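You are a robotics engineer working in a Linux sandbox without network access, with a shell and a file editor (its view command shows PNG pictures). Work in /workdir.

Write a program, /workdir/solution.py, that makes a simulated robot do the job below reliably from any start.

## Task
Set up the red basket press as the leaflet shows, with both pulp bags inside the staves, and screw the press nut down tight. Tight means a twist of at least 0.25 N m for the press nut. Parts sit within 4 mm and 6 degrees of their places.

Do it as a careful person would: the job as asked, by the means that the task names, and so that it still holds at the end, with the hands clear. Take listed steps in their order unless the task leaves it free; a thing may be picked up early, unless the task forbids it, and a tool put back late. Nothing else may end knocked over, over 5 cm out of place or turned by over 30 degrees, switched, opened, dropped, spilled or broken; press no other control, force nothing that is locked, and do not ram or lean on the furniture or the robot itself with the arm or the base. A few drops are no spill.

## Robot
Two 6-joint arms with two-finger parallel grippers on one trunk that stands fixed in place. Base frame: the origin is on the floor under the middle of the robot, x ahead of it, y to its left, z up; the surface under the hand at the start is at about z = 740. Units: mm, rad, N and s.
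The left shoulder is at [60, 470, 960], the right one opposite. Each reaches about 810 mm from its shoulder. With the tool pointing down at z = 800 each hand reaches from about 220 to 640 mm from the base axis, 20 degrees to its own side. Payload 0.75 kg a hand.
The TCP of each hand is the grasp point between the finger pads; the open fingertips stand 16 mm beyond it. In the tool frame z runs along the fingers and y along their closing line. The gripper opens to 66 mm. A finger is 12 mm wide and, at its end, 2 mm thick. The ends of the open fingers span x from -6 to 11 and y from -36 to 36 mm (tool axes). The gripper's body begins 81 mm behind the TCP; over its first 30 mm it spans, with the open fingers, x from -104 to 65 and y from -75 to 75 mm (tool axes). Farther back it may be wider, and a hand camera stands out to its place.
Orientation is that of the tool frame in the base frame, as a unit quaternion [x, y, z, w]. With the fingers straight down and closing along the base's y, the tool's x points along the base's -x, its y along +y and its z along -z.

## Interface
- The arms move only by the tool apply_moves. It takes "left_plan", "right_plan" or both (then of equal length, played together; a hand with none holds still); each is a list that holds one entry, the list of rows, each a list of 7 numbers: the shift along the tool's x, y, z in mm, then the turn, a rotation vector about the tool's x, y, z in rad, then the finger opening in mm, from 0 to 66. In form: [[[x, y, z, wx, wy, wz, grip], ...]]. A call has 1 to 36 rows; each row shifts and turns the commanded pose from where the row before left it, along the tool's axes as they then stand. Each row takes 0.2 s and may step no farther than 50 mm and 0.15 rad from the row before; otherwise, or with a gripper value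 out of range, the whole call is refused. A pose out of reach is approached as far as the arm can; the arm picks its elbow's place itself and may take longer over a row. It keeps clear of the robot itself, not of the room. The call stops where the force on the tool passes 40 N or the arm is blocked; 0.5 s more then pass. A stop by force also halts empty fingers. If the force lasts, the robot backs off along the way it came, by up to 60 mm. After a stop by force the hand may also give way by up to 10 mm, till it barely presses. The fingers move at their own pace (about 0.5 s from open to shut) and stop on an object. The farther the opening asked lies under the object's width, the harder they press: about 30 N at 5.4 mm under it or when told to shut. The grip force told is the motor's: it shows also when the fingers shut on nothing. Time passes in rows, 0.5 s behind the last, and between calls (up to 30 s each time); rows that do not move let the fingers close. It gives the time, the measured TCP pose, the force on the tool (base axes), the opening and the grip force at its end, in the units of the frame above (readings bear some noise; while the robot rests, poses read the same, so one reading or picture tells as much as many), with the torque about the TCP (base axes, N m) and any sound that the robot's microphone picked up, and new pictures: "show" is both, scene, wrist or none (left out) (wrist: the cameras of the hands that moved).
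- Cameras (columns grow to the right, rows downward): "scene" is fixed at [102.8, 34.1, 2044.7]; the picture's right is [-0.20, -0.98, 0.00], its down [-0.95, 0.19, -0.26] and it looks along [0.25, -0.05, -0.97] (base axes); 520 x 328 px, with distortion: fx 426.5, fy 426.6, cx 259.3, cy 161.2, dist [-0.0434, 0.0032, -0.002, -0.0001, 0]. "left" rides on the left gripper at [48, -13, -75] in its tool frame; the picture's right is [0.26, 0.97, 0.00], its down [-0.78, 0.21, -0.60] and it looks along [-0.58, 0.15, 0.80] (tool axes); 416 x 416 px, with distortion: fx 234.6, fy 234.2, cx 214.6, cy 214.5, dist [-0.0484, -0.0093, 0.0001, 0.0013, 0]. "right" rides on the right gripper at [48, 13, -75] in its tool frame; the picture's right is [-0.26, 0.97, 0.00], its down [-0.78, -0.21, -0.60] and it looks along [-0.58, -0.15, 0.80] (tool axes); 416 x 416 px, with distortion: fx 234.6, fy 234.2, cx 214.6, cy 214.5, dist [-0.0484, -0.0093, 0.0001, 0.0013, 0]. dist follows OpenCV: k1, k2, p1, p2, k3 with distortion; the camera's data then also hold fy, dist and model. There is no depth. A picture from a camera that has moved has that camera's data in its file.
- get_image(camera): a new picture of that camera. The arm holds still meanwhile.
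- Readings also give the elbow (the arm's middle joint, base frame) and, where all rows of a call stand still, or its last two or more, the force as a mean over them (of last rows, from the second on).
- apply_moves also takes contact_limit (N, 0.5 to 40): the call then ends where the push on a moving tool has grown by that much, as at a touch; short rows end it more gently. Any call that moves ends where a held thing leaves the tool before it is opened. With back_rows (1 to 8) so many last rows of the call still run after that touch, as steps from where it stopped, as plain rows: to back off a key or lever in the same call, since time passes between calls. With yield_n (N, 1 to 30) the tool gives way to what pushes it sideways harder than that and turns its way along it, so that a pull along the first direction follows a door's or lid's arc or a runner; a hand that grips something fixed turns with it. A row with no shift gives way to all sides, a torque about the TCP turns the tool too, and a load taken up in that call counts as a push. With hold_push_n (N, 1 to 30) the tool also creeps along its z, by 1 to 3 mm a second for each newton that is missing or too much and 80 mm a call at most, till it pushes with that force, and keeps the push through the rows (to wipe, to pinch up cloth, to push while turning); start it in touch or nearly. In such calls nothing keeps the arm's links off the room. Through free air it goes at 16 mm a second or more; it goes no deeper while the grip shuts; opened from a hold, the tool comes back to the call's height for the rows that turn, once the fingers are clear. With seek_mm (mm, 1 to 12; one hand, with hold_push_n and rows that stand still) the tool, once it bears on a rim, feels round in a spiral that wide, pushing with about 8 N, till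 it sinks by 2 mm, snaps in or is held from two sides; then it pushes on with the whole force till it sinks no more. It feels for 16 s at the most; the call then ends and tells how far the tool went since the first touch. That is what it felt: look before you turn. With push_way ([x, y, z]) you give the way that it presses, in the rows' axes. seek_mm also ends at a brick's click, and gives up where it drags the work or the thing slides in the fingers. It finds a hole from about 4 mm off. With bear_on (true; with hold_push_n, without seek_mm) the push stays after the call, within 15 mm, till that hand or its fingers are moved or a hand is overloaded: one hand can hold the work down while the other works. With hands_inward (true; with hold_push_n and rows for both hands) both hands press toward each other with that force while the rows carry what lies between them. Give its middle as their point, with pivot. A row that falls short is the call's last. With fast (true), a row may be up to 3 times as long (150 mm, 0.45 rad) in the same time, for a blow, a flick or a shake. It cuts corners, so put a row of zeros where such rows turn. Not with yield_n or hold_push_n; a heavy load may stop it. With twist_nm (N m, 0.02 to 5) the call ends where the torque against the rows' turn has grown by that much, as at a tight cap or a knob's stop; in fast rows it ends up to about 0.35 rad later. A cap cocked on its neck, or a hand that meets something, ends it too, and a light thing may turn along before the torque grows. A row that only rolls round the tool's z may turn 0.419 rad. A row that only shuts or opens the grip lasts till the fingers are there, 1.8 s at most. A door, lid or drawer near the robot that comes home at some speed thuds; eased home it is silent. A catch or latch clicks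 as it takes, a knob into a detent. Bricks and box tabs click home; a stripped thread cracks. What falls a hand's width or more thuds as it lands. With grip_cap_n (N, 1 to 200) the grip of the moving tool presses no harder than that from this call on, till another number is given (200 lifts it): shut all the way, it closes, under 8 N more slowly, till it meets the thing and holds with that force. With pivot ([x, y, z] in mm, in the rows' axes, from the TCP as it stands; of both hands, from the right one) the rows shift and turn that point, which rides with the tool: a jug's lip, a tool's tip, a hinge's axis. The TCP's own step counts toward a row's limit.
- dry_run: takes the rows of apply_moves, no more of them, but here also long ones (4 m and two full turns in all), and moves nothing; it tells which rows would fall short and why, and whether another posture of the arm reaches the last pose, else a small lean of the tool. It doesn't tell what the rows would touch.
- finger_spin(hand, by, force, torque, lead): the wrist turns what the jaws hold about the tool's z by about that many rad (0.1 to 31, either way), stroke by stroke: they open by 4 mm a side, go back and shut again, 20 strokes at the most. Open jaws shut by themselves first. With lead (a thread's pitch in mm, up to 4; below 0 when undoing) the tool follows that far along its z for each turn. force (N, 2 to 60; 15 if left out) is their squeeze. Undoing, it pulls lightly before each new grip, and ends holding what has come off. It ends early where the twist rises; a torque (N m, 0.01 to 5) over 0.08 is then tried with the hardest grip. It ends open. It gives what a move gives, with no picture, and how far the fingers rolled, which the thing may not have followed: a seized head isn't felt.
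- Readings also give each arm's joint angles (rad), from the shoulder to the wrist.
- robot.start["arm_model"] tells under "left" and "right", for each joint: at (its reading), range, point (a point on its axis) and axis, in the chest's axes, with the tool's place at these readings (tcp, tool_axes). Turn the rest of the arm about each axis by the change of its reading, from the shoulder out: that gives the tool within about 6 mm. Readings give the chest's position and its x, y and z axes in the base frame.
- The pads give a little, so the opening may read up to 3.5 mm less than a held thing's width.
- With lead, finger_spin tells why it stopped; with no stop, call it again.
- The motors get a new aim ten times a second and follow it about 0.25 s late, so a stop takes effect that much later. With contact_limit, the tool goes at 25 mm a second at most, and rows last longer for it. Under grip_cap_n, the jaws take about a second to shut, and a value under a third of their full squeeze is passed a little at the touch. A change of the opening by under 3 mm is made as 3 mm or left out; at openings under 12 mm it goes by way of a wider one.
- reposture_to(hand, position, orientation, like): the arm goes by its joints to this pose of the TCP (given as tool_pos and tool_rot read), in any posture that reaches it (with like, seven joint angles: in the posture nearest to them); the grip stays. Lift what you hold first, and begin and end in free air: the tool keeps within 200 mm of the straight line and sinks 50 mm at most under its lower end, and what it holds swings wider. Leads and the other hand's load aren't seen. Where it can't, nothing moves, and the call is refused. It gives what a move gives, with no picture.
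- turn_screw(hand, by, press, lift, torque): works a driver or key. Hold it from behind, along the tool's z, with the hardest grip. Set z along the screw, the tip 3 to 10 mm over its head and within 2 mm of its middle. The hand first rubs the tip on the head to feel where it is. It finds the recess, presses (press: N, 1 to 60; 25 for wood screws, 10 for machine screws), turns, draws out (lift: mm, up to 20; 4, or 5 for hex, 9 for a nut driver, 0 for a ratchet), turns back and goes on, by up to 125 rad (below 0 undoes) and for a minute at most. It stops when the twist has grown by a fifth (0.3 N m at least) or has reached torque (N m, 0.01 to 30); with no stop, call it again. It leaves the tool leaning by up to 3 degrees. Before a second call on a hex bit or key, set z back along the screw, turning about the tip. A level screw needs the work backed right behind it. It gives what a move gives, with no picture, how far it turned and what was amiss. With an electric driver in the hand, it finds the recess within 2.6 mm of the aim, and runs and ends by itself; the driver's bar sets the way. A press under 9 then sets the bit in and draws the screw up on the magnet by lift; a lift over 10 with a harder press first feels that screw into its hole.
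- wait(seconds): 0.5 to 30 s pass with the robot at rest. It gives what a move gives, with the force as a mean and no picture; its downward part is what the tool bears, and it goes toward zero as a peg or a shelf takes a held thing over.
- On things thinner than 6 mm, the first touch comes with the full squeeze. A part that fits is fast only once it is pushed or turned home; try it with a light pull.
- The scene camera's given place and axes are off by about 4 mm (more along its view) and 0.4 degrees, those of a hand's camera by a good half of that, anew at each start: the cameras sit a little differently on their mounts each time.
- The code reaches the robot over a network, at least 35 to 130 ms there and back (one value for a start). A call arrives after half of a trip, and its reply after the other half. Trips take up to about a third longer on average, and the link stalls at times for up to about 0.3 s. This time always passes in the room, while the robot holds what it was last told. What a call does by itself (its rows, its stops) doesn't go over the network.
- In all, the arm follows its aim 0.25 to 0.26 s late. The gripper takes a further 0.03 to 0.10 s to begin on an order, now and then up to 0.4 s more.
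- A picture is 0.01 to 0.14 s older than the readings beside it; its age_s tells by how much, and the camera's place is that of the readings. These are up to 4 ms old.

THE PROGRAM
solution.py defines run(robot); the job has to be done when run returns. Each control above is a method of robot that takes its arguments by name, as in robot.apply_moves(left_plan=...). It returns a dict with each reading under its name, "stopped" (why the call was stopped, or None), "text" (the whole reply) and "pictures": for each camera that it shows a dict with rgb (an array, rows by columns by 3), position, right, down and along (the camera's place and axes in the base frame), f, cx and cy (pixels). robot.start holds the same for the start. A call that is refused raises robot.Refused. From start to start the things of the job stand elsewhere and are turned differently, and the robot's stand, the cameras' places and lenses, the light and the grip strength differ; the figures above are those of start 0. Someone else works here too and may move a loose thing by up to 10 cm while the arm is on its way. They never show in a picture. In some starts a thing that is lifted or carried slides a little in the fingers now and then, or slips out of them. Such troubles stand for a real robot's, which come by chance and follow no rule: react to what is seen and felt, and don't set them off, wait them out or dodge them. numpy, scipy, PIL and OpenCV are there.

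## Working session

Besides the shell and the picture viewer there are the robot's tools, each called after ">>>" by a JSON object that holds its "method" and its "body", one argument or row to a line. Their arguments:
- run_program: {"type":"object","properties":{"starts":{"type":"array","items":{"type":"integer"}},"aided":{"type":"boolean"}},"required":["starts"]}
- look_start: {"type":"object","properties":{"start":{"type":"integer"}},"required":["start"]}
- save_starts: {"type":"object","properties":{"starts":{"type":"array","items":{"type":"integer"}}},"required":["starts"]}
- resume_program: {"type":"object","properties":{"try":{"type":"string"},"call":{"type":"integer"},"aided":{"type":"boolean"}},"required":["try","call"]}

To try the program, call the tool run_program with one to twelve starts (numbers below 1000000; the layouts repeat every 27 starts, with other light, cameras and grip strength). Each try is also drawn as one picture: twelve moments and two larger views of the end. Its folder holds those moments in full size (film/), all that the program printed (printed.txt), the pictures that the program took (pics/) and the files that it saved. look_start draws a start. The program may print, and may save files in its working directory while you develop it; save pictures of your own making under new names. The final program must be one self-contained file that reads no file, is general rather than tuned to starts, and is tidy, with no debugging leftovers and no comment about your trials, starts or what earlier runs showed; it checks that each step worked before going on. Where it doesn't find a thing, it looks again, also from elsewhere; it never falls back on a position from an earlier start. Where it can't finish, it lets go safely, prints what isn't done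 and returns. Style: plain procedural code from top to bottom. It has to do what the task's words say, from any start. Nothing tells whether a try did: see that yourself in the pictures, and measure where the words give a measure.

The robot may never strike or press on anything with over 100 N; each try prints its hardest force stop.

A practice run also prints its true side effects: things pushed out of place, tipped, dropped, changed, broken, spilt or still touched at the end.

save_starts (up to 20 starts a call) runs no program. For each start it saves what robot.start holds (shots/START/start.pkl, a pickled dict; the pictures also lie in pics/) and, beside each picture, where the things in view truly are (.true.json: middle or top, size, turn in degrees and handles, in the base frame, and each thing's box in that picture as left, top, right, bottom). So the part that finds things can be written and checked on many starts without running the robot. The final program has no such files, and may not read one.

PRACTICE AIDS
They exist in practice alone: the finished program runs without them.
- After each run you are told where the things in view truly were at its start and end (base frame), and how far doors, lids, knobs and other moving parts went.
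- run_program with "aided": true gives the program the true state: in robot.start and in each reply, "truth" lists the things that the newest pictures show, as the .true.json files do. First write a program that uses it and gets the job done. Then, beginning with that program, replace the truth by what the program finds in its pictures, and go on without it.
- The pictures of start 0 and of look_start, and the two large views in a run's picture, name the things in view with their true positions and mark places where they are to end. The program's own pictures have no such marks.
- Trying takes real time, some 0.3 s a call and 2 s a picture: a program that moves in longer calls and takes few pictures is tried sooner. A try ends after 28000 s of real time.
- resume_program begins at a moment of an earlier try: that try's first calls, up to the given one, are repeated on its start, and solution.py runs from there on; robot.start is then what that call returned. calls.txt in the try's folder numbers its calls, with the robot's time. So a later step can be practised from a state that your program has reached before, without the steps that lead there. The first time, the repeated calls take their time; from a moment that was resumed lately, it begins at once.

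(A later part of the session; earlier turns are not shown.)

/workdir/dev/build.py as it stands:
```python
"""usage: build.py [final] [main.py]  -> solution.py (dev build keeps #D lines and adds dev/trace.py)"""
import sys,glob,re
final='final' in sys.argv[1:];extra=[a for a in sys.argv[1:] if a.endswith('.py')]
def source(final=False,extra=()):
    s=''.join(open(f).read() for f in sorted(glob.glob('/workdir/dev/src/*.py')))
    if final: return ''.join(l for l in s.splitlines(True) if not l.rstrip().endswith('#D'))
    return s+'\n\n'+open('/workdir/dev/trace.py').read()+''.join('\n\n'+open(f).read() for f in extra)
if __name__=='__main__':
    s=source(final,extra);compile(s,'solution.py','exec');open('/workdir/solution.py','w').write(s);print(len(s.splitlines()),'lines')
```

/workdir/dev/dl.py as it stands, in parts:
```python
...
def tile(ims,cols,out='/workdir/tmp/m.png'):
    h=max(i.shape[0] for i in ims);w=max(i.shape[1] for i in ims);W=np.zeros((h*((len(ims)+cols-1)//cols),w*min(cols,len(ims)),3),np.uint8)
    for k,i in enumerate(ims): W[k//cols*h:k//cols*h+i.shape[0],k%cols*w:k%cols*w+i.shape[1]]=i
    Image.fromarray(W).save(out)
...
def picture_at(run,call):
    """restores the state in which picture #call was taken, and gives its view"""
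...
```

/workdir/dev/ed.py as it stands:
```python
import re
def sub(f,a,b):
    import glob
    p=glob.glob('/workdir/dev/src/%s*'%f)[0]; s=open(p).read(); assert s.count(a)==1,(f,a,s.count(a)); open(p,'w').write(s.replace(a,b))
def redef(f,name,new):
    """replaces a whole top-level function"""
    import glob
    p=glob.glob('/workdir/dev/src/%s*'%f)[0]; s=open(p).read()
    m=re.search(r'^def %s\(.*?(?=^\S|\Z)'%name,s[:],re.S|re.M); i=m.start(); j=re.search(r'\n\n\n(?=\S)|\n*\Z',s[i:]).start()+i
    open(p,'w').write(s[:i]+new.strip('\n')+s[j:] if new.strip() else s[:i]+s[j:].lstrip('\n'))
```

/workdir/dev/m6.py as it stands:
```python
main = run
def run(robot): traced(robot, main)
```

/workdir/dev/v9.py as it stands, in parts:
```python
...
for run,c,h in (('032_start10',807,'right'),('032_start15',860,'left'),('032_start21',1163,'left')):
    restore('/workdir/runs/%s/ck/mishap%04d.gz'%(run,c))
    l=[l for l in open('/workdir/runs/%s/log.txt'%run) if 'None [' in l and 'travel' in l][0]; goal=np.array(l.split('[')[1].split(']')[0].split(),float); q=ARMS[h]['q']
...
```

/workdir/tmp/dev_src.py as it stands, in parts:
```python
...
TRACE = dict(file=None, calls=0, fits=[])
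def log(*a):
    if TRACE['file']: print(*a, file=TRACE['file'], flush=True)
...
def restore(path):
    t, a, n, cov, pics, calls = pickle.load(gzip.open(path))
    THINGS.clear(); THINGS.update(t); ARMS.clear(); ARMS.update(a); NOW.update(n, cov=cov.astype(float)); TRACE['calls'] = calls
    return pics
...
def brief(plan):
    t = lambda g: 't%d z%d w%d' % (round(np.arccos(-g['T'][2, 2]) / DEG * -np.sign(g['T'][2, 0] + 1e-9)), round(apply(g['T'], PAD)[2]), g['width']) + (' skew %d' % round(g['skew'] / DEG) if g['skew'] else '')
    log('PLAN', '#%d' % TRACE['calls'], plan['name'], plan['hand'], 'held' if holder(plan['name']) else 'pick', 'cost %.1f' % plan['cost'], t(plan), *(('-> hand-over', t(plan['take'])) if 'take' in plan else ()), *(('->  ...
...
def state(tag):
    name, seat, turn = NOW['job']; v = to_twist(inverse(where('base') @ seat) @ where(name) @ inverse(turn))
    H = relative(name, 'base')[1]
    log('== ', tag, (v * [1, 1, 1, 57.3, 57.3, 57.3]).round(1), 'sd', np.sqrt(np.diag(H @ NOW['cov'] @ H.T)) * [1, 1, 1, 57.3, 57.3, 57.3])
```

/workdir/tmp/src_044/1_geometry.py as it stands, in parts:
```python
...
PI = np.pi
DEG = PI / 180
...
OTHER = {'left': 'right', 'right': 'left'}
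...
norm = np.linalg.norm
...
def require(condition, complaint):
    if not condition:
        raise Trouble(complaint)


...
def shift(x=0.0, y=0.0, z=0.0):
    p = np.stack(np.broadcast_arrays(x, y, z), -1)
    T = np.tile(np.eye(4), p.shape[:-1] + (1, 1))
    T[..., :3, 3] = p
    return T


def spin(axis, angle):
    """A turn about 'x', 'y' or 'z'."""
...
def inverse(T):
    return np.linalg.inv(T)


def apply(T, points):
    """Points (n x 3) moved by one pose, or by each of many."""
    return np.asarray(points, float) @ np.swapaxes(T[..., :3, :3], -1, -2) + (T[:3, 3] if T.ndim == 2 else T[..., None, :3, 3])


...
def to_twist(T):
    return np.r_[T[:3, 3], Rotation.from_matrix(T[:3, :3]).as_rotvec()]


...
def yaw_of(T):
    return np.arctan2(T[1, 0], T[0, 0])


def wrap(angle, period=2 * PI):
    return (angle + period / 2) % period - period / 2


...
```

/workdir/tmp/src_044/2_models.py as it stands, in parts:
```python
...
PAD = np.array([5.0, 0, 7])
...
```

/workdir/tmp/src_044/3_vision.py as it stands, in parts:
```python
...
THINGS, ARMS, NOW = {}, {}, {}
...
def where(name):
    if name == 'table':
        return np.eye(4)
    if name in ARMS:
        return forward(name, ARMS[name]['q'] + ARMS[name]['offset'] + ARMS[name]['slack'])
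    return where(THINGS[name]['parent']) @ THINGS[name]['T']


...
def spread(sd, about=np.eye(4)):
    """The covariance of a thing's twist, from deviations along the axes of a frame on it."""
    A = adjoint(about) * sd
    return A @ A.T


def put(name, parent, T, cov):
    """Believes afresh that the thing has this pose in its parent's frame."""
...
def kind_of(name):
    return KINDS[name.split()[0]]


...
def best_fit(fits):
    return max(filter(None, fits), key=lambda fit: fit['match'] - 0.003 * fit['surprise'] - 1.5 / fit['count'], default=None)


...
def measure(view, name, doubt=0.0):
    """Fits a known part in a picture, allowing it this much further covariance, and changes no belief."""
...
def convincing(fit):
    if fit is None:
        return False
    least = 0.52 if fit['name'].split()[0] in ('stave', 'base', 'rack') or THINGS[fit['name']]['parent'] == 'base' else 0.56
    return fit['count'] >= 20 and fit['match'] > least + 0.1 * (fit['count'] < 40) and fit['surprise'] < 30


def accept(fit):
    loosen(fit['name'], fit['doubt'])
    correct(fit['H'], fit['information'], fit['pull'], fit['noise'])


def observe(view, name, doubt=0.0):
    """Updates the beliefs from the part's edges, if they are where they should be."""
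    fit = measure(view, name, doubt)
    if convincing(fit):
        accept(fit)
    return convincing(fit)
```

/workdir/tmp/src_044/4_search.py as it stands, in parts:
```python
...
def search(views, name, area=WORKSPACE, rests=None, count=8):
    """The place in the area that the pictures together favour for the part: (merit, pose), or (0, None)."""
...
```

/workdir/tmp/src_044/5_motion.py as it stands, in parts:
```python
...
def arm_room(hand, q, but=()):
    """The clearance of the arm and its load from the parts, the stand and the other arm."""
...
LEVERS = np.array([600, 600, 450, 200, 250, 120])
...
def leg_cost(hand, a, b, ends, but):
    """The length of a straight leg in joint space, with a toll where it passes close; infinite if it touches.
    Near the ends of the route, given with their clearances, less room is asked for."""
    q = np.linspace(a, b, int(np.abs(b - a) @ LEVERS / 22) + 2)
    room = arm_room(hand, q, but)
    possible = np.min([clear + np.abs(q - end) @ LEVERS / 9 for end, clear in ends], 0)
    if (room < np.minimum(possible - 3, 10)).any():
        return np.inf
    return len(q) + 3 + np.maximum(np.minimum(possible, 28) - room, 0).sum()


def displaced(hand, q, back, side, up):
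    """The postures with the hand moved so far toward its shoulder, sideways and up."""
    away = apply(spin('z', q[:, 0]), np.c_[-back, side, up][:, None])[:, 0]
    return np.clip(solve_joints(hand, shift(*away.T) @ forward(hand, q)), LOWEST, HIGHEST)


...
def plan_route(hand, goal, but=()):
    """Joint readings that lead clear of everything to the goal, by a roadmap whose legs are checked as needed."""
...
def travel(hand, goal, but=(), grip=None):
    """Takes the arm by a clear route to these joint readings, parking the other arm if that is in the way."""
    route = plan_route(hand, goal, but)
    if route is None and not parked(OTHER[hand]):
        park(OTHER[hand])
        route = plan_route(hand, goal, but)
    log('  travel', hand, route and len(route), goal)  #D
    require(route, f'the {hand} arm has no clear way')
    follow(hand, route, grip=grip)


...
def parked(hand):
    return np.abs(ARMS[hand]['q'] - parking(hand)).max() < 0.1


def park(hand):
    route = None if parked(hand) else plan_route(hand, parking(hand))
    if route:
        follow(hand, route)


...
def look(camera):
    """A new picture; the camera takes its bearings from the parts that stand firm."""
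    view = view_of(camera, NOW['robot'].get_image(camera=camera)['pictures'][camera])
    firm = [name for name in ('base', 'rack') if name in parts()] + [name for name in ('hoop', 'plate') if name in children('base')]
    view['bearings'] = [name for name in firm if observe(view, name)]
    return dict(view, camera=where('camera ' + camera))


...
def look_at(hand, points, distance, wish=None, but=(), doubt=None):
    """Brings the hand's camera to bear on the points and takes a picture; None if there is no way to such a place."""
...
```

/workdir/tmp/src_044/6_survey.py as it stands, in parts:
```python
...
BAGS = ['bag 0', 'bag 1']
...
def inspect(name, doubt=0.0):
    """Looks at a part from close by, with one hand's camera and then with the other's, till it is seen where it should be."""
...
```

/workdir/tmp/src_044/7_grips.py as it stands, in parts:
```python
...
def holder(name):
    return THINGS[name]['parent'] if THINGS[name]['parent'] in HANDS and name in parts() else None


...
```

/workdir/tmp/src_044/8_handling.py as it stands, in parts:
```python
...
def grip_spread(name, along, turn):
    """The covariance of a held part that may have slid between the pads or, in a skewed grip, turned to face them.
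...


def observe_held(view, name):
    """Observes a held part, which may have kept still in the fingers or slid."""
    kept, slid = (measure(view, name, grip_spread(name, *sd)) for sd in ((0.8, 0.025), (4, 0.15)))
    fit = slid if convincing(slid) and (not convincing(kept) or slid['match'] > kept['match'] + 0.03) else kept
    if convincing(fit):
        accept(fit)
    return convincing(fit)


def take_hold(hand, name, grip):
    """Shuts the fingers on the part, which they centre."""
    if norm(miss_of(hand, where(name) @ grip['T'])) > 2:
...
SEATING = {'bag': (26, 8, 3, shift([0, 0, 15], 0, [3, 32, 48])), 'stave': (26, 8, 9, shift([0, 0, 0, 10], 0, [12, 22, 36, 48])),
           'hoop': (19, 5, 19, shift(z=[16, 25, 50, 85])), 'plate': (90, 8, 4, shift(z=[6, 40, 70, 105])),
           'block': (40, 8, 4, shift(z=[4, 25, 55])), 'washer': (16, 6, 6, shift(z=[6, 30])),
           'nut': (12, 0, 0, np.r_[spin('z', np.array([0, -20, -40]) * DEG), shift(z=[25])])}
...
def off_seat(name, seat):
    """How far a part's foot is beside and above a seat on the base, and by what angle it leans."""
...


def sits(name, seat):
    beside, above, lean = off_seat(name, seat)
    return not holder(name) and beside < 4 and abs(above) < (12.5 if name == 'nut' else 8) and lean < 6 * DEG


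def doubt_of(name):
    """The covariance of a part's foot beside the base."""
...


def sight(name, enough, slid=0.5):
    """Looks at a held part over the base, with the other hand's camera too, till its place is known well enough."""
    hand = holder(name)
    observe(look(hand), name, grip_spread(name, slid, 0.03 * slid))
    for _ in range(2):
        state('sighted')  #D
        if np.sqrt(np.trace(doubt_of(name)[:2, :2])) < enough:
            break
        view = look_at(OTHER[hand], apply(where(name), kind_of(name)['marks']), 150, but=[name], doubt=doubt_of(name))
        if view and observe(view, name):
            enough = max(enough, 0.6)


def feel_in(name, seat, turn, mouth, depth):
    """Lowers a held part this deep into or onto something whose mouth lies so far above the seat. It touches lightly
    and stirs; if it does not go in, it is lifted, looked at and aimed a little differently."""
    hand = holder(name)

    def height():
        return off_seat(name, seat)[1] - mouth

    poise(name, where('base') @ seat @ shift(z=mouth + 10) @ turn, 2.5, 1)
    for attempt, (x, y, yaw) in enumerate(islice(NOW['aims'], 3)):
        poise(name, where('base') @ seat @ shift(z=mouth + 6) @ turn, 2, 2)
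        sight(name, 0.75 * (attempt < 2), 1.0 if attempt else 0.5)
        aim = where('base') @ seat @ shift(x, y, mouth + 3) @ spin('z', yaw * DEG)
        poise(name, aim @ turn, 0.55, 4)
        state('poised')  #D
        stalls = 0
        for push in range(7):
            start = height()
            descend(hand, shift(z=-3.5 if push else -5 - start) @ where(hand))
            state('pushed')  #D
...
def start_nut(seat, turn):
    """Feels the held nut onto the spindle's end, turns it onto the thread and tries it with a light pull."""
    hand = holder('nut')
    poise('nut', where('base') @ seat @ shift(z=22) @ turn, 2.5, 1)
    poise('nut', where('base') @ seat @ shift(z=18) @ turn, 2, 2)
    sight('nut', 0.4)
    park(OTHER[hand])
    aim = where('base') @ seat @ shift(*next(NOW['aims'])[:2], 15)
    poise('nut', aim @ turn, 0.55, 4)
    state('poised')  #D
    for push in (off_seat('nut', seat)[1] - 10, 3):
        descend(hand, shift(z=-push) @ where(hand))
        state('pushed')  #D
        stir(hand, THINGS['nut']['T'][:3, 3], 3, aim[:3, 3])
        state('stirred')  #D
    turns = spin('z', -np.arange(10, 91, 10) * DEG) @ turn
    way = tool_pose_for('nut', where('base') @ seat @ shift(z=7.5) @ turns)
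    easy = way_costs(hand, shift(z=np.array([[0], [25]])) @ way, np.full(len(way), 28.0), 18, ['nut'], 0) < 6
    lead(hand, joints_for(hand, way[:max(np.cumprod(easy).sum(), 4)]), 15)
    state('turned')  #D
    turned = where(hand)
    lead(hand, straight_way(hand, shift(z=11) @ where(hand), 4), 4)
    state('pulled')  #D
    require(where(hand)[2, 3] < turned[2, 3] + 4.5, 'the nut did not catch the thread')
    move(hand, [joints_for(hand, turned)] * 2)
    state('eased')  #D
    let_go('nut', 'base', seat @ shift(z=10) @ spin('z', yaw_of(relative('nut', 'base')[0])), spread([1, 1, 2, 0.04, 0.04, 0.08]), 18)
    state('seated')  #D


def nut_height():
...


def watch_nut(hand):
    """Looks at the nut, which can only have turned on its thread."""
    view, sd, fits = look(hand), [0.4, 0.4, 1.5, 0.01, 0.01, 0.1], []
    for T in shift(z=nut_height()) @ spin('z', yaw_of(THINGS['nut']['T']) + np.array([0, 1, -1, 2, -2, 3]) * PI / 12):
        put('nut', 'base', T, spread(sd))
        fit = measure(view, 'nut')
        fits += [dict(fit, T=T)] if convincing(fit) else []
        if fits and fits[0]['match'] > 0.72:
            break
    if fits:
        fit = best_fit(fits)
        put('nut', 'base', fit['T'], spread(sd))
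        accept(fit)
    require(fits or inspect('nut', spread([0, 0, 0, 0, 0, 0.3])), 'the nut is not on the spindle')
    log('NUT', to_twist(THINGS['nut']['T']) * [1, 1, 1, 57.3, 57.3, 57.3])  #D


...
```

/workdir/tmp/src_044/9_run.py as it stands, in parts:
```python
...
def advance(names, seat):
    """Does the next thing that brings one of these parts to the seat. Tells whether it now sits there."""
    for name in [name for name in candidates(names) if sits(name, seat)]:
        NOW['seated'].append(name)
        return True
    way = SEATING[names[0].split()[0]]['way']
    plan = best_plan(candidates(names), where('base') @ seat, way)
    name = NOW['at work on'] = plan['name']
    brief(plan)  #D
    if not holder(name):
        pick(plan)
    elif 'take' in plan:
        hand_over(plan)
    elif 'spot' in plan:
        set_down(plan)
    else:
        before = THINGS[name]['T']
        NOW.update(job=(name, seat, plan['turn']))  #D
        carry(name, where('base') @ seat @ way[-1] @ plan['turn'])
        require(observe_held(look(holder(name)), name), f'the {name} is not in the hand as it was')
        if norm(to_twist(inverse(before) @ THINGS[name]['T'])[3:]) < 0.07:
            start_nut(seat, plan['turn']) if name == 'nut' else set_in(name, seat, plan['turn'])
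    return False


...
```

```bash
cd /workdir && cat > tmp/own.py <<'EOF'
import glob,re,collections
for d in sorted(glob.glob('runs/04[14]_*')):
    L=open(d+'/log.txt').read().split('\n'); bad=[]; n=0
    for i,l in enumerate(L):
        if l.startswith('==  sighted') and 'fit' in L[i-1]:
            j=i-1
            while 'picture' not in L[j]: j-=1
            if 'settle' not in L[j-1]: continue
            n+=1
            m=re.search(r'fit \S+ (.*?) n=(\d+) sh=\S+ m=(\S+) s=(\S+)',L[i-1])
            if not m: bad.append(L[i-1].strip()); continue
            name,c,mm,s=m.group(1),int(m.group(2)),float(m.group(3)),float(m.group(4))
            least=0.52 if name.startswith('stave') else 0.56
            if not(c>=20 and mm>least+0.1*(c<40) and s<30): bad.append((L[j].split()[1],name,c,mm,s))
    print(d,n,bad)
EOF
python tmp/own.py; grep -n "fit.*block" runs/044_start16/log.txt | sed -n 1,40p | cut -c1-200
```

```text
runs/041_start1 21 [('#355', 'stave 3', 91, 0.51, 0.5)]
runs/041_start22 21 []
runs/041_start25 20 [('#431', 'stave 6', 72, 0.46, 3.7)]
runs/041_start9 19 []
runs/044_start11 20 []
runs/044_start13 23 []
runs/044_start16 20 [('#518', 'block', 264, 0.21, 4.2), ('#526', 'block', 264, 0.22, 2.7)]
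runs/044_start19 19 []
runs/044_start2 20 []
runs/044_start23 21 [('#530', 'nut', 199, 0.78, 46.8)]
runs/044_start24 19 [('#314', 'stave 3', 30, 0.56, 0.2)]
runs/044_start26 15 [('#470', 'hoop', 233, 0.25, 2.8)]
1236:   fit right block n=245 sh=1.00 m=0.65 s=2.2 [ 0.73 -1.61  0.63  0.08  0.05 -0.81] sw -0.39 
1246:   fit right block n=253 sh=1.00 m=0.68 s=2.4 [-0.18  0.03  0.15 -0.    0.03  0.  ] sw -0.47 
1256:   fit right block n=258 sh=0.89 m=0.76 s=3.3 [-0.46 -0.38  0.04 -0.13  0.34  0.04] sw -0.51 
1257:   fit right block n=258 sh=0.89 m=0.76 s=3.4 [-0.47 -0.42  0.1  -0.14  0.34  0.04] sw -0.53 
1266:   fit right block n=256 sh=0.88 m=0.74 s=3.9 [-0.03 -0.2   0.27  0.12  0.19 -0.07] sw -0.61 
1267:   fit right block n=255 sh=0.88 m=0.73 s=4.3 [-0.04 -0.3   0.39  0.09  0.18 -0.08] sw -0.66 
1278:   fit right block n=256 sh=0.88 m=0.73 s=4.1 [ 0.02 -0.11  0.13 -0.01 -0.04 -0.01] sw -0.65 
1309:   fit right block n=264 sh=0.89 m=0.21 s=4.2 [ 0.27 -0.16  1.73  0.43 -0.46  0.18] sw 0.35 NO
1330:   fit right block n=264 sh=0.91 m=0.22 s=2.7 [ 0.05  0.56  1.23 -0.88 -0.03  0.06] sw 0.17 NO
1338:   fit left block n=130 sh=0.71 m=0.32 s=0.5 [ 0.01  0.18 -0.17  0.06  0.03 -0.01] sw 0.16 NO
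1346:   fit left block n=115 sh=0.66 m=0.25 s=0.5 [ 0.03  0.06  0.04 -0.05  0.06  0.02] sw -0.20 NO
1377:   fit right block n=259 sh=0.89 m=0.23 s=8.9 [-0.34 -0.29  1.37 -2.2  -0.1   0.94] sw 0.25 NO
1378:   fit right block n=235 sh=0.88 m=0.42 s=6.6 [  0.18  -2.36   0.16 -18.6    0.18  -0.41] sw 0.01 NO
1391:   fit right block n=262 sh=0.89 m=0.23 s=4.5 [-0.09  0.33  1.33 -0.43 -0.07  0.6 ] sw 0.31 NO
1392:   fit right block n=247 sh=0.92 m=0.53 s=5.9 [  0.25  -4.12   0.98 -19.07  -0.11  -0.2 ] sw -0.07 NO
1405:   fit right block n=260 sh=0.89 m=0.22 s=4.8 [-0.16  0.19  1.26 -0.77 -0.15  0.71] sw 0.26 NO
1406:   fit right block n=245 sh=0.92 m=0.41 s=7.1 [  0.23  -1.78  -0.15 -18.46   0.1   -0.53] sw 0.08 NO
1418:   fit right block n=263 sh=0.90 m=0.22 s=3.7 [-0.03  0.36  1.34 -0.51 -0.1   0.38] sw 0.21 NO
1419:   fit right block n=241 sh=0.90 m=0.49 s=6.0 [  0.25  -4.03   0.85 -19.07  -0.07  -0.2 ] sw -0.05 NO
1432:   fit right block n=264 sh=0.90 m=0.23 s=4.9 [-0.09  0.23  1.36 -1.07 -0.04  0.6 ] sw 0.25 NO
1433:   fit right block n=246 sh=0.92 m=0.51 s=6.1 [  0.28  -4.04   0.89 -19.11  -0.15  -0.21] sw -0.06 NO
1446:   fit right block n=262 sh=0.89 m=0.23 s=5.5 [-0.43  0.56  1.24 -0.09  0.32  0.77] sw 0.20 NO
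1447:   fit right block n=246 sh=0.92 m=0.42 s=6.7 [  0.28  -2.59   0.2  -18.7   -0.01  -0.43] sw 0.05 NO
1459:   fit right block n=264 sh=0.91 m=0.15 s=3.8 [ 0.01  0.22  1.07 -1.59  0.18  0.08] sw 0.05 NO
1460:   fit right block n=252 sh=0.94 m=0.61 s=5.9 [  0.29  -3.7    0.91 -18.83  -0.5   -0.04] sw 0.01 
1471:   fit right block n=200 sh=0.81 m=0.74 s=4.5 [ 0.45 -1.34  0.56  0.13  0.01  0.01] sw -0.59 
```

```bash
cd /workdir && sed -n 1228,1312p runs/044_start16/log.txt | grep -v "fit right \(base\|rack\|hoop\|plate\)" | cut -c1-190; grep -h "PLAN block" runs/04[14]*/log.txt | grep -v held | cut -c1-200
```

```text
PLAN #490 block right pick cost 1.1 t20 z19 w35
  travel right 2 [ 0.07  0.78  1.3  -0.22  0.78  0.76]
   move#491 right 17 lag [ -0.2   8.   12.5 -33.   -7.9  24. ] at [ 631.  -453.7  795.4] F [-0.7 -0.7  0.1] gap 50.4  
  picture #492 ['right']
   fit right block n=245 sh=1.00 m=0.65 s=2.2 [ 0.73 -1.61  0.63  0.08  0.05 -0.81] sw -0.39 
   move#493 right 7 lag [ 8.4  9.7 10.2 -2.6  2.   3.6] at [ 631.  -458.3  789.1] F [ 0.9 -0.3  0.8] gap 50.4  
   settle right 0 [-0.77  2.55  1.26]
   move#494 right 7 lag [ 7.5  8.4 11.1 -1.5 -2.7  5. ] at [ 629.5 -455.6  789.7] F [ 0.7 -0.2  1. ] gap 50.4  
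   settle right 1 [ 0.79 -0.1   0.59]
  picture #495 ['right']
   fit right block n=253 sh=1.00 m=0.68 s=2.4 [-0.18  0.03  0.15 -0.    0.03  0.  ] sw -0.47 
   move#496 right 5 lag [ 6.   8.1 13.5 -2.2 -0.8  8.6] at [ 631.4 -454.5  768.1] F [0.2 0.3 1.1] gap 50.4  
   move#497 right 2 lag [ 5.7  7.5 13.2 -0.8 -0.3  2.8] at [ 631.4 -454.5  767.7] F [0.1 0.3 3.4] gap 35.4 {'grip_cap_n': 200} 
  shut right block 35.4 35.877538022210324 [ 0.63 -1.6   0.52  0.    0.    0.  ] 26.9
   move#498 right 5 lag [  3.8 -25.3  -4.    8.5   1.2 -13.7] at [ 631.  -455.6  793.5] F [-0.3 -0.1 -1.3] gap 35.4  
  picture #499 ['right']
   fit right block n=258 sh=0.89 m=0.76 s=3.3 [-0.46 -0.38  0.04 -0.13  0.34  0.04] sw -0.51 
   fit right block n=258 sh=0.89 m=0.76 s=3.4 [-0.47 -0.42  0.1  -0.14  0.34  0.04] sw -0.53 
PLAN #499 block right held cost 0.0 t20 z20 w35
  travel right 2 [ 0.48  0.61  0.99  0.37  1.35 -1.14]
   move#500 right 23 lag [-2.3 -7.2 -2.  19.   0.8 -5.1] at [ 514.9 -148.6  972. ] F [4.2 2.6 0.1] gap 35.4  
  picture #501 ['right']
   fit right block n=256 sh=0.88 m=0.74 s=3.9 [-0.03 -0.2   0.27  0.12  0.19 -0.07] sw -0.61 
   fit right block n=255 sh=0.88 m=0.73 s=4.3 [-0.04 -0.3   0.39  0.09  0.18 -0.08] sw -0.66 
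   move#502 right 1 lag [ -7.3  17.8 -15.7   4.1   3.3  -5.5] at [ 514.3 -146.7  972.8] F [-0.8 -0.4 -0.8] gap 35.4  
   move#503 right 7 lag [ 5.6 21.2 -9.5 -1.7 13.6  5.2] at [ 516.3 -148.5  966.6] F [ 1.3 -0.3  1. ] gap 35.4  
   settle right 0 [0.05 0.67 0.91]
   move#504 right 7 lag [ 7.  19.8 -3.8 -2.1  7.1  0.8] at [ 516.8 -148.2  964.4] F [1.5 0.8 0.4] gap 35.4  
   settle right 0 [-0.21  0.57 -0.94]
  picture #505 ['right']
   fit right block n=256 sh=0.88 m=0.73 s=4.1 [ 0.02 -0.11  0.13 -0.01 -0.04 -0.01] sw -0.65 
==  sighted [-0.1 -0.8 47.1 -0.1  0.2 -0.2] sd [0.24 0.39 0.51 0.17 0.36 0.18]
   move#506 right 7 lag [ 4.4 16.4  5.3  4.4  1.8 -8.4] at [ 516.9 -146.9  961. ] F [ 1.5 -0.7  5.6] gap 35.4  
   settle right 0 [-0.44 -0.48 -0.65]
   move#507 right 7 lag [  5.3  17.1 -12.    4.9  12.4  -3.2] at [ 515.5 -148.9  955.2] F [2.  0.  0.9] gap 35.4  
   settle right 1 [1.07 1.5  5.07]
   move#508 right 7 lag [ 5.1 19.4 -4.3  2.7  4.2 -2.5] at [ 515.9 -147.4  962.5] F [0.8 1.2 0.6] gap 35.4  
   settle right 2 [ 0.58 -0.16 -2.14]
   move#509 right 7 lag [ 5.4 17.2  1.5  1.7  1.4 -6.4] at [ 516.9 -147.1  961.7] F [0.9 0.7 1. ] gap 35.4  
   settle right 3 [-0.37 -0.49 -1.34]
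==  poised [ 0.4  0.5 44.3  0.1  0.1 -0.1] sd [0.42 0.52 0.6  0.18 0.37 0.19]
   move#510 right 5 lag [ 4.8 20.  13.2 -8.6 -1.6 -6.6] at [ 517.5 -144.2  958.3] F [1.7 0.7 9.3] gap 35.4  
==  pushed [ 1.2  3.8 41.   1.  -0.2 -0.1] sd [0.47 0.55 0.63 0.19 0.37 0.19]
   move#511 right 14 lag [ -1.   24.7  -0.6 -11.6  14.5   3.7] at [ 515.  -143.8  956.6] F [1.5 2.3 7.4] gap 35.4  
==  stirred [-1.4  4.2 39.3  1.  -0.2  0.4] sd [0.49 0.57 0.64 0.19 0.38 0.19]
   move#512 right 3 lag [ -2.8  27.9  -0.3 -10.4  16.5  -0.8] at [ 514.9 -143.   955. ] F [2.6 3.1 9.2] gap 35.4  
==  pushed [-1.3  5.1 37.7  1.  -0.4  0.3] sd [0.51 0.58 0.66 0.19 0.38 0.19]
   move#513 right 14 lag [ -3.4  20.7  -3.8 -11.5  13.2   5.4] at [ 514.7 -146.   949.6] F [2.7 2.5 2.8] gap 35.4  
==  stirred [-1.8  1.8 32.2  0.5  0.3  0.5] sd [0.52 0.59 0.66 0.19 0.38 0.19]
   move#514 right 3 lag [ -3.   23.1   3.1 -11.5   6.1   3.2] at [ 514.9 -146.   949.5] F [1.  1.1 8.4] gap 35.4  
==  pushed [-1.6  1.9 32.1  0.6  0.2  0.5] sd [0.52 0.6  0.66 0.19 0.38 0.19]
   move#515 right 3 lag [-3.7 25.5 10.7 -8.3 -1.9 -3.9] at [ 515.  -146.   949.4] F [0.5 0.7 9.5] gap 35.4  
==  pushed [-1.5  1.9 32.1  0.5  0.1  0.3] sd [0.53 0.6  0.67 0.19 0.38 0.19]
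   move#516 right 4 lag [ -3.5  -0.3 -34.2  -0.1  20.1   6.8] at [ 513.9 -147.4  968.4] F [ 0.7  0.2 -1.9] gap 35.4  
   move#517 right 7 lag [ 5.  12.  15.  -6.1 -8.4  2. ] at [ 516.2 -146.7  965.1] F [ 0.1 -0.1  0.9] gap 35.4  
   settle right 0 [ 0.3  -1.01 -1.74]
  picture #518 ['right']
   fit right block n=264 sh=0.89 m=0.21 s=4.2 [ 0.27 -0.16  1.73  0.43 -0.46  0.18] sw 0.35 NO
==  sighted [-0.2  1.1 47.7  0.4  0.1  0.3] sd [0.24 0.39 0.52 0.17 0.36 0.18]
   move#519 right 7 lag [ 5.1 12.9 14.4 -4.6 -6.8  2.7] at [ 516.8 -148.8  960.6] F [0.7 1.  2.1] gap 35.4  
   settle right 0 [-0.39  0.23 -0.3 ]
```

```bash
cd /workdir && ls runs/044_start24 | head -20; for d in runs/044_start*; do echo $d; grep -h "^==  seated" $d/log.txt | sed -n '1,2p;15,20p' | cut -c1-60; done | head -70
```

```text
calls.pkl
calls.txt
ck
film
film.png
log.txt
pics
printed.txt
solution.py
runs/044_start11
==  seated [-1.1  0.9  0.1  0.4  0.3 -0.3] sd [0.41 0.62 0.4
==  seated [ 0.3 -0.1 -0.1  0.7 -0.5  0. ] sd [0.47 0.74 0.4
==  seated [ 0.3 -0.5  0.3 -0.4  0.7 -0.2] sd [0.24 0.24 0.3
==  seated [-0.1  0.6  0.3 -0.2 -0.   0.3] sd [0.22 0.18 0.3
==  seated [-0.8  0.   0.1  1.   0.3  0.2] sd [0.3  0.54 0.4
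==  seated [ 0.4  0.8  0.1 -0.2 -0.1 -0. ] sd [0.31 0.22 0.4
==  seated [ -0.    0.   10.5  -0.4  -0.2 -88.1] sd [0.35 0.
runs/044_start13
==  seated [ 0.6  1.8 -0.2  0.7 -0.2  1.7] sd [0.6  0.95 0.3
==  seated [ 0.6  0.2 -0.1  0.1 -0.1 -0.5] sd [0.37 0.98 0.4
==  seated [-1.2 -0.2  0.  -0.1  0.2 -0.1] sd [0.29 0.65 0.4
==  seated [-0.3  0.9  0.1 -0.1 -0.1 -0.8] sd [0.47 0.24 0.2
==  seated [-0.  -1.   0.   0.2  0.2 -0.7] sd [0.39 0.62 0.3
==  seated [ 0.6  0.  -0.  -0.3 -0.2 -0.4] sd [0.77 0.36 0.3
==  seated [ -0.3  -0.1  10.1  -0.2   0.3 -62.6] sd [0.48 0.
runs/044_start16
==  seated [ 0.3  0.4  0.2 -0.2 -0.8  1.4] sd [0.44 0.77 0.4
==  seated [-0.  -1.1  0.   0.8 -0.4 -0.2] sd [0.43 0.74 0.4
==  seated [-1.3  1.1  0.2  0.1 -0.2  0.3] sd [0.19 0.19 0.3
==  seated [ 0.6 -0.6 -0.  -0.   0.1 -0.3] sd [0.22 0.18 0.3
runs/044_start19
==  seated [ 0.   0.2  0.   1.4 -0.7 -0.5] sd [0.45 0.65 0.4
==  seated [-0.2  1.3  0.2 -1.1 -0.7 -0.3] sd [0.38 0.73 0.4
==  seated [-0.6  0.6  0.2  0.  -0.   0.5] sd [0.3  0.44 0.3
==  seated [-0.2  0.1  0.2  0.1  0.1  0.2] sd [0.3  0.28 0.3
==  seated [ 0.4  0.2  0.1  0.2  0.1 -1.4] sd [0.3  0.58 0.3
==  seated [-0.2  0.1  0.3  0.2 -0.1  0.2] sd [0.74 0.33 0.3
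==  seated [ -0.2  -0.1   9.9   0.1  -0.1 -40.6] sd [0.41 0.
runs/044_start2
==  seated [ 1.2 -0.6  0.3  0.8 -0.7 -1.4] sd [0.44 0.87 0.4
==  seated [-0.2  1.3  0.2  0.1  0.5 -1.2] sd [0.41 0.73 0.4
==  seated [-1.5  0.5 -0.   0.3 -0.  -0.5] sd [0.29 0.67 0.4
==  seated [ 0.6  0.5  0.1  0.1 -0.1  0.1] sd [0.42 0.22 0.2
==  seated [0.9 0.5 0.  0.2 0.1 0.5] sd [0.35 0.73 0.32 0.18
==  seated [ 0.  -0.2  0.  -0.1 -0.1  0. ] sd [0.66 0.31 0.3
==  seated [ -0.2  -0.1   9.4   0.1  -0.4 -60. ] sd [0.7  0.
runs/044_start23
==  seated [ 0.2  1.5  0.   0.8 -0.7 -0.5] sd [0.45 0.77 0.4
==  seated [ 0.5 -0.8  0.1  1.3 -0.4 -0.5] sd [0.4  0.73 0.4
==  seated [ 0.2 -0.8  0.1 -0.   0.1 -0.5] sd [0.23 0.46 0.3
==  seated [ 0.3  0.8  0.2  0.  -0.1  0.8] sd [0.31 0.2  0.2
==  seated [ 1.  -0.2  0.4  0.8 -0.1  0.3] sd [0.28 0.43 0.4
==  seated [-0.2 -0.   0.2  0.   0.1 -0. ] sd [0.45 0.24 0.4
==  seated [ -0.1  -0.3  10.2  -0.2  -0.5 -47.8] sd [0.41 0.
runs/044_start24
==  seated [ 0.3  1.  -0.   0.6 -0.7 -0.3] sd [0.43 0.75 0.4
==  seated [-0.1 -0.3 -0.  -1.2 -0.5 -0.2] sd [0.41 0.74 0.4
==  seated [ 2.  -1.9  0.1  0.1  0.1 -0.1] sd [0.29 0.49 0.3
==  seated [ 0.6  0.3  0.4  0.1 -0.1  0.8] sd [0.39 0.26 0.2
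==  seated [ 1.  -1.   0.1  0.4  0.3  0.2] sd [0.32 0.6  0.3
==  seated [-0.3 -0.8  0.  -0.1  0.3  0.2] sd [0.74 0.38 0.4
==  seated [  0.1   0.1  10.3  -0.1  -0.1 -35.2] sd [0.53 0.
runs/044_start26
==  seated [ 1.8 -0.4  0.1 -1.3 -1.   4.4] sd [0.27 0.66 0.4
==  seated [-0.3 -0.2  0.2 -0.4 -0.1  0.1] sd [0.87 0.82 0.4
```

```bash
cd /workdir && grep -n "def wrap" -A4 dev/src/1_geometry.py && cat > tmp/e1.py <<'EOF'
exec(open('dev/ed.py').read())
sub('3', '''    if convincing(fit):
        accept(fit)
    return convincing(fit)''', '''    if convincing(fit):
        accept(fit)
    return convincing(fit)


def observe_any(view, name, poses, doubt=0.0):
    """Observes a part that may have any of these poses in its parent's frame, the likeliest first."""
    believed, fits = THINGS[name]['T'], []
    for T in poses:
        THINGS[name]['T'] = T
        fit = measure(view, name, doubt)
        fits += [dict(fit, T=T)] if convincing(fit) else []
        if fits and fits[0]['match'] > 0.72:
            break
    THINGS[name]['T'] = best_fit(fits)['T'] if fits else believed
    if fits:
        accept(best_fit(fits))
    return bool(fits)''')
redef('8', 'observe_held', '''
def observe_held(view, name):
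    """Observes a held part, which may have kept still in the fingers, slid or swung round between the pads."""
    kept, slid = (measure(view, name, grip_spread(name, *sd)) for sd in ((0.8, 0.025), (4, 0.15)))
    fit = slid if convincing(slid) and (not convincing(kept) or slid['match'] > kept['match'] + 0.03) else kept
    if convincing(fit) and norm(fit['twist'][3:]) < 0.15:
        accept(fit)
        return True
    swings = shift(*PAD) @ spin('y', np.outer(np.arange(6), [0.18, -0.18]).ravel()[1:]) @ shift(*-PAD)
    return observe_any(view, name, swings @ THINGS[name]['T'], grip_spread(name, 3.5, 0.07))
''')
redef('8', 'watch_nut', '''
def watch_nut(hand):
    """Looks at the nut, which can only have turned on its thread."""
    view = look(hand)
    poses = shift(z=nut_height()) @ spin('z', yaw_of(THINGS['nut']['T']) + np.array([0, 1, -1, 2, -2, 3]) * PI / 12)
    put('nut', 'base', poses[0], spread([0.4, 0.4, 1.5, 0.01, 0.01, 0.1]))
    require(observe_any(view, 'nut', poses) or inspect('nut', spread([0, 0, 0, 0, 0, 0.3])), 'the nut is not on the spindle')
    log('NUT', to_twist(THINGS['nut']['T']) * [1, 1, 1, 57.3, 57.3, 57.3])  #D
''')
redef('8', 'sight', '''
def sight(name, enough, slid=0.5):
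    """Looks at a held part over the base, with the other hand's camera too, till its place is known well enough."""
    hand, doubt = holder(name), grip_spread(name, slid, 0.03 * slid)
    seen = observe(look(hand), name, doubt)
    for _ in range(2):
        state('sighted')  #D
        if seen and np.sqrt(np.trace(doubt_of(name)[:2, :2])) < enough:
            break
        view = look_at(OTHER[hand], apply(where(name), kind_of(name)['marks']), 150, but=[name], doubt=doubt_of(name))
        if view and observe(view, name, doubt * (not seen)):
            seen, enough = True, max(enough, 0.6)
    park(OTHER[hand])
    require(seen, f'the {name} has moved in the fingers')
''')
sub('8', "        sight(name, 0.75 * (attempt < 2), 1.0 if attempt else 0.5)", "        sight(name, (0.4 if name in ('plate', 'block', 'washer') else 0.75) * (attempt < 2), 1.0 if attempt else 0.5)")
sub('8', "    sight('nut', 0.4)\n    park(OTHER[hand])\n", "    sight('nut', 0.4)\n")
sub('8', "'plate': (90, 8, 4, shift(z=[6, 40, 70, 105])),", "'plate': (92, 12, 4, shift(z=[6, 40, 70, 107])),")
sub('8', "'block': (40, 8, 4, shift(z=[4, 25, 55])), 'washer': (16, 6, 6, shift(z=[6, 30])),", "'block': (42, 13, 4, shift(z=[4, 25, 57])), 'washer': (18, 7, 6, shift(z=[6, 33])),")
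redef('8', 'sits', '''
def sits(name, seat):
    beside, above, lean = off_seat(name, seat)
    turned = wrap(yaw_of(inverse(where('base') @ seat) @ where(name)), kind_of(name)['period']) if name in (*BAGS, 'block') else 0
    return not holder(name) and beside < 4 and abs(above) < (12.5 if name == 'nut' else 8) and max(lean, abs(turned)) < 6 * DEG
''')
sub('9', "    brief(plan)  #D\n", "    brief(plan)  #D\n    if not (holder(name) and 'take' in plan):\n        park(OTHER[plan['hand']])\n")
sub('5', '''    """Takes the arm by a clear route to these joint readings, parking the other arm if that is in the way."""
    route = plan_route(hand, goal, but)
    if route is None and not parked(OTHER[hand]):
        park(OTHER[hand])
        route = plan_route(hand, goal, but)
''', '''    """Takes the arm by a clear route to these joint readings."""
    route = plan_route(hand, goal, but)
''')
EOF
python tmp/e1.py && cat > tmp/t1.py <<'EOF'
exec(open('dev/dl.py').read())
import time
for run,call,name in (('044_start16',518,'block'),('044_start16',526,'block'),('044_start26',470,'hoop')):
    view=picture_at(run,call); before=THINGS[name]['T']; t=time.time()
    ok=observe_held(view,name)
    print(run,call,ok,to_twist(shift(*-PAD)@THINGS[name]['T']@inverse(before)@shift(*PAD))*[1,1,1,57.3,57.3,57.3],time.time()-t)
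    print('\n'.join(l for l in TRACE['log'][-14:]) if 'log' in TRACE else TRACE.keys())
EOF
export OMP_NUM_THREADS=1 OPENBLAS_NUM_THREADS=1; python tmp/t1.py 2>&1 | cut -c1-170 | tail -70
```

```text
91:def wrap(angle, period=2 * PI):
92-    return (angle + period / 2) % period - period / 2
93-
94-
95-def pointing(heading, tilt):
044_start16 518 True [-2.78 -0.24  0.69  0.12 19.92 -0.07] 0.6561205387115479
dict_keys(['file', 'calls', 'fits', 'edges'])
044_start16 526 True [-2.75 -0.25  0.61  0.04 19.76 -0.  ] 0.6250100135803223
dict_keys(['file', 'calls', 'fits', 'edges'])
044_start26 470 True [ 1.95  0.08 -0.26  0.57 -4.07  2.11] 0.5776407718658447
dict_keys(['file', 'calls', 'fits', 'edges'])
```

```bash
cd /workdir && for s in 24 26; do grep -n -B12 -A14 -m1 "MISHAP" runs/044_start$s/log.txt | grep -v "   fit" | cut -c1-170; echo; done
```

```text
82-   move#35 left 7 lag [ 6.  -7.2  3.8 -4.6 -2.   2.3] at [384.5  97.6 802.4] F [0.  0.9 1.9] gap 49.0  
83-   settle left 0 [ 0.03 -0.6   1.19]
84-   move#36 left 2 lag [  5.5 -10.7   5.7  -2.2  -3.8   1. ] at [384.2  98.  801. ] F [-0.8 -0.6  3.2] gap 36.5 {'grip_cap_n': 15} 
85-  shut left bag 0 36.5 35.00690086787483 [-0.43 -0.41 -1.19 -0.    0.01  0.  ] 12.9
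86-   move#37 left 8 lag [  3.3 -37.2  -6.3  -0.1   6.6   6.1] at [383.1  99.2 830.4] F [ 1.  -1.3 -2.7] gap 36.5  
87-  picture #38 ['left']
92-PLAN #38 bag 0 left held cost 2.3 t41 z53 w36
93-  travel left None [-0.51  0.96  0.79 -0.63  1.15  1.28]
94:MISHAP #38 the left arm has no clear way
95-CHECKPOINT mishap 38
96-   move#39 left 2 lag [ 2.7 -9.9 -5.4 -1.8 -2.   5. ] at [383.4  99.  833.3] F [ 0.  -1.4 -2.7] gap 36.5  
97-PLAN #39 bag 0 left held cost 2.3 t41 z53 w36
98-  travel left 5 [-0.51  0.96  0.79 -0.63  1.15  1.28]
99-   move#40 left 35 lag [-3.8 10.   8.7 -5.6 -9.3  7.2] at [563.3  67.1 877. ] F [ 1.3 -0.4  0. ] gap 36.5  
100-  picture #41 ['left']
105-   move#42 left 4 lag [ -3.2 -24.4   7.8  -5.8  -1.8   1.7] at [548.4  66.6 863.8] F [ 5.3 -2.6 -2.3] gap 36.5  
106-   move#43 left 7 lag [ 4.4 18.9  7.4  1.8 -6.3  9.1] at [548.3  64.7 870.2] F [-1.8  0.   0. ] gap 36.5  
107-   settle left 0 [ 1.39  1.26 -3.69]
108-   move#44 left 7 lag [ 6.4 17.9 13.6 -0.  -7.4 10.9] at [549.7  64.3 864.1] F [0.4 0.1 0.1] gap 36.5  

81-   move#34 right 6 lag [ 2.8  2.9  4.9  1.5  1.4 -6.9] at [358.8 -97.1 803.6] F [0.6 0.1 0.6] gap 48.0  
82-   move#35 right 2 lag [3.3 1.5 2.4 0.6 2.2 0.9] at [358.3 -97.7 802.4] F [3.1 0.7 6.9] gap 36.3 {'grip_cap_n': 15} 
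83-  shut right bag 0 36.3 34.094667493198116 [-0.06  0.6   0.1  -0.    0.   -0.  ] 15.4
84-   move#36 right 8 lag [  0.  -23.1 -15.1   4.3  13.3  -1.3] at [357.4 -98.4 836.3] F [ 1.5  0.6 -3.9] gap 36.3  
85-  picture #37 ['right']
90-PLAN #37 bag 0 right held cost 0.0 t25 z54 w36
91-  travel right None [ 0.4   0.75  1.08  0.47  1.12 -1.3 ]
92:MISHAP #37 the right arm has no clear way
93-CHECKPOINT mishap 37
94-   move#38 right 2 lag [ -1.2 -10.8  -6.4  -1.   -0.7   3.9] at [357.5 -97.7 838.7] F [ 1.3  0.5 -3.5] gap 36.3  
95-PLAN #38 bag 0 right held cost 0.0 t25 z54 w36
96-  travel right 4 [ 0.4   0.75  1.08  0.47  1.12 -1.3 ]
97-   move#39 right 24 lag [  1.2   8.1   5.   -9.5 -11.6   0.1] at [ 552.3 -170.3  877.6] F [0.5 0.  0.3] gap 36.3  
98-  picture #40 ['right']
103-   move#41 right 4 lag [  4.7 -27.4  10.7  -8.7  -2.4   9.4] at [ 539.3 -171.6  866.5] F [ 4.6  2.5 -3.4] gap 36.3  
104-   move#42 right 7 lag [-0.4 22.3  1.5  9.4  1.6 -9.7] at [ 538.9 -172.   870.6] F [-0.1 -0.6 -1.5] gap 36.3  
105-   settle right 0 [ 0.96 -0.16 -2.14]
106-   move#43 right 7 lag [  0.5  21.8   2.2   8.4  -0.2 -11.2] at [ 540.2 -172.7  864.2] F [ 0.4  0.3 -0.1] gap 36.3  
```

```bash
cd /workdir && cat > tmp/t2.py <<'EOF'
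exec(open('dev/dl.py').read())
import time
for run,ck,hand,goal in (('044_start24',38,'left',[-0.51,0.96,0.79,-0.63,1.15,1.28]),('044_start26',37,'right',[0.4,0.75,1.08,0.47,1.12,-1.3])):
    restore('runs/%s/ck/mishap%04d.gz'%(run,ck))
    goal=np.array(goal); q=ARMS[hand]['q']
    print('ends',arm_room(hand,np.array([q,goal])))
    ends=list(zip([q,goal],arm_room(hand,np.array([q,goal]))))
    W=displaced(hand, np.repeat([q, goal], 5, 0), *np.tile([[0, 0, 0, 50, 90], [0] * 5, [45, 90, 140, 90, 180]], 2))
    print(arm_room(hand,W).round())
    for k,w in enumerate(W):
        a=[q,goal][k//5]; qq=np.linspace(a,w,8)
        print(k,leg_cost(hand,a,w,ends,()),arm_room(hand,qq).round())
    for _ in range(3):
        t=time.time(); r=plan_route(hand,goal); print(r and len(r),time.time()-t)
EOF
export OMP_NUM_THREADS=1 OPENBLAS_NUM_THREADS=1; python tmp/t2.py 2>&1 | cut -c1-170 | tail -70
```

```text
ends [20.24 17.53]
[32. 32. 32. 32. 32. 16. 14. -2. -2. 32.]
0 8.0 [20. 27. 30. 31. 32. 32. 32. 32.]
1 12.0 [20. 29. 32. 32. 32. 32. 32. 32.]
2 17.0 [20. 29. 32. 32. 32. 32. 32. 32.]
3 18.0 [20. 32. 32. 32. 32. 32. 32. 32.]
4 28.0 [20. 32. 32. 32. 32. 32. 32. 32.]
5 44.624147948852254 [18. 17. 17. 17. 17. 17. 16. 16.]
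6 108.0965393084485 [18. 18. 18. 18. 17. 17. 16. 14.]
7 inf [18. 14.  9.  5.  2. -2. -4. -2.]
8 inf [18. 13.  8.  1. -5. -1. -0. -2.]
9 inf [18. 11.  1. -5.  2. 21. 32. 32.]
4 3.9767730236053467
9 14.419240713119507
3 4.527752161026001
ends [29.6   9.95]
[32. 32. 32. 32. 32. 15. 19. 32. -3. 32.]
0 9.0 [30. 32. 32. 32. 32. 32. 32. 32.]
1 13.0 [30. 32. 32. 32. 32. 32. 32. 32.]
2 18.0 [30. 32. 32. 32. 32. 32. 32. 32.]
3 45.37970470237035 [30. 29. 23. 20. 27. 32. 32. 32.]
4 31.573900658988602 [30. 27. 30. 32. 32. 32. 32. 32.]
5 33.57492061548196 [10. 10. 10. 10. 11. 12. 14. 15.]
6 inf [10. 10. 11. 14. 17. 19. 20. 19.]
7 inf [10. 10. 15. 21. 25. 24. 27. 32.]
8 inf [10. 12.  8.  1. -6. -2. -1. -3.]
9 inf [10. 10.  2. -5.  0. 19. 32. 32.]
5 8.760781526565552
None 9.192691802978516
None 9.535309076309204
```

```bash
cd /workdir && cat > tmp/e2.py <<'EOF'
exec(open('dev/ed.py').read())
sub('5', '''    possible = np.min([clear + np.abs(q - end) @ LEVERS / 9 for end, clear in ends], 0)
    if (room < np.minimum(possible - 3, 10)).any():
        return np.inf
    return len(q) + 3 + np.maximum(np.minimum(possible, 28) - room, 0).sum()''', '''    needed, wished = (np.min([clear + np.abs(q - end) @ LEVERS / run for end, clear in ends], 0) for run in (30, 9))
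    if (room < np.minimum(np.minimum(needed - 3, 10), wished - 3)).any():
        return np.inf
    return len(q) + 3 + np.maximum(np.minimum(wished, 28) - room, 0).sum()'''.replace('np.minimum(np.minimum(needed - 3, 10), wished - 3)','np.minimum(needed - 3, 10)'))
EOF
python tmp/e2.py; export OMP_NUM_THREADS=1 OPENBLAS_NUM_THREADS=1; python tmp/t2.py 2>&1 | cut -c1-170 | grep -v "^[0-4] [0-9.]* \["; python dev/build.py dev/m6.py
```

```text
ends [20.24 17.53]
[32. 32. 32. 32. 32. 16. 14. -2. -2. 32.]
5 44.624147948852254 [18. 17. 17. 17. 17. 17. 16. 16.]
6 108.0965393084485 [18. 18. 18. 18. 17. 17. 16. 14.]
7 inf [18. 14.  9.  5.  2. -2. -4. -2.]
8 inf [18. 13.  8.  1. -5. -1. -0. -2.]
9 inf [18. 11.  1. -5.  2. 21. 32. 32.]
4 3.9375436305999756
9 14.553704261779785
3 4.490598201751709
ends [29.6   9.95]
[32. 32. 32. 32. 32. 15. 19. 32. -3. 32.]
5 33.57492061548196 [10. 10. 10. 10. 11. 12. 14. 15.]
6 78.3776284217794 [10. 10. 11. 14. 17. 19. 20. 19.]
7 82.30379206530293 [10. 10. 15. 21. 25. 24. 27. 32.]
8 inf [10. 12.  8.  1. -6. -2. -1. -3.]
9 inf [10. 10.  2. -5.  0. 19. 32. 32.]
3 2.499814748764038
3 2.1139774322509766
3 2.5046629905700684
2088 lines
```

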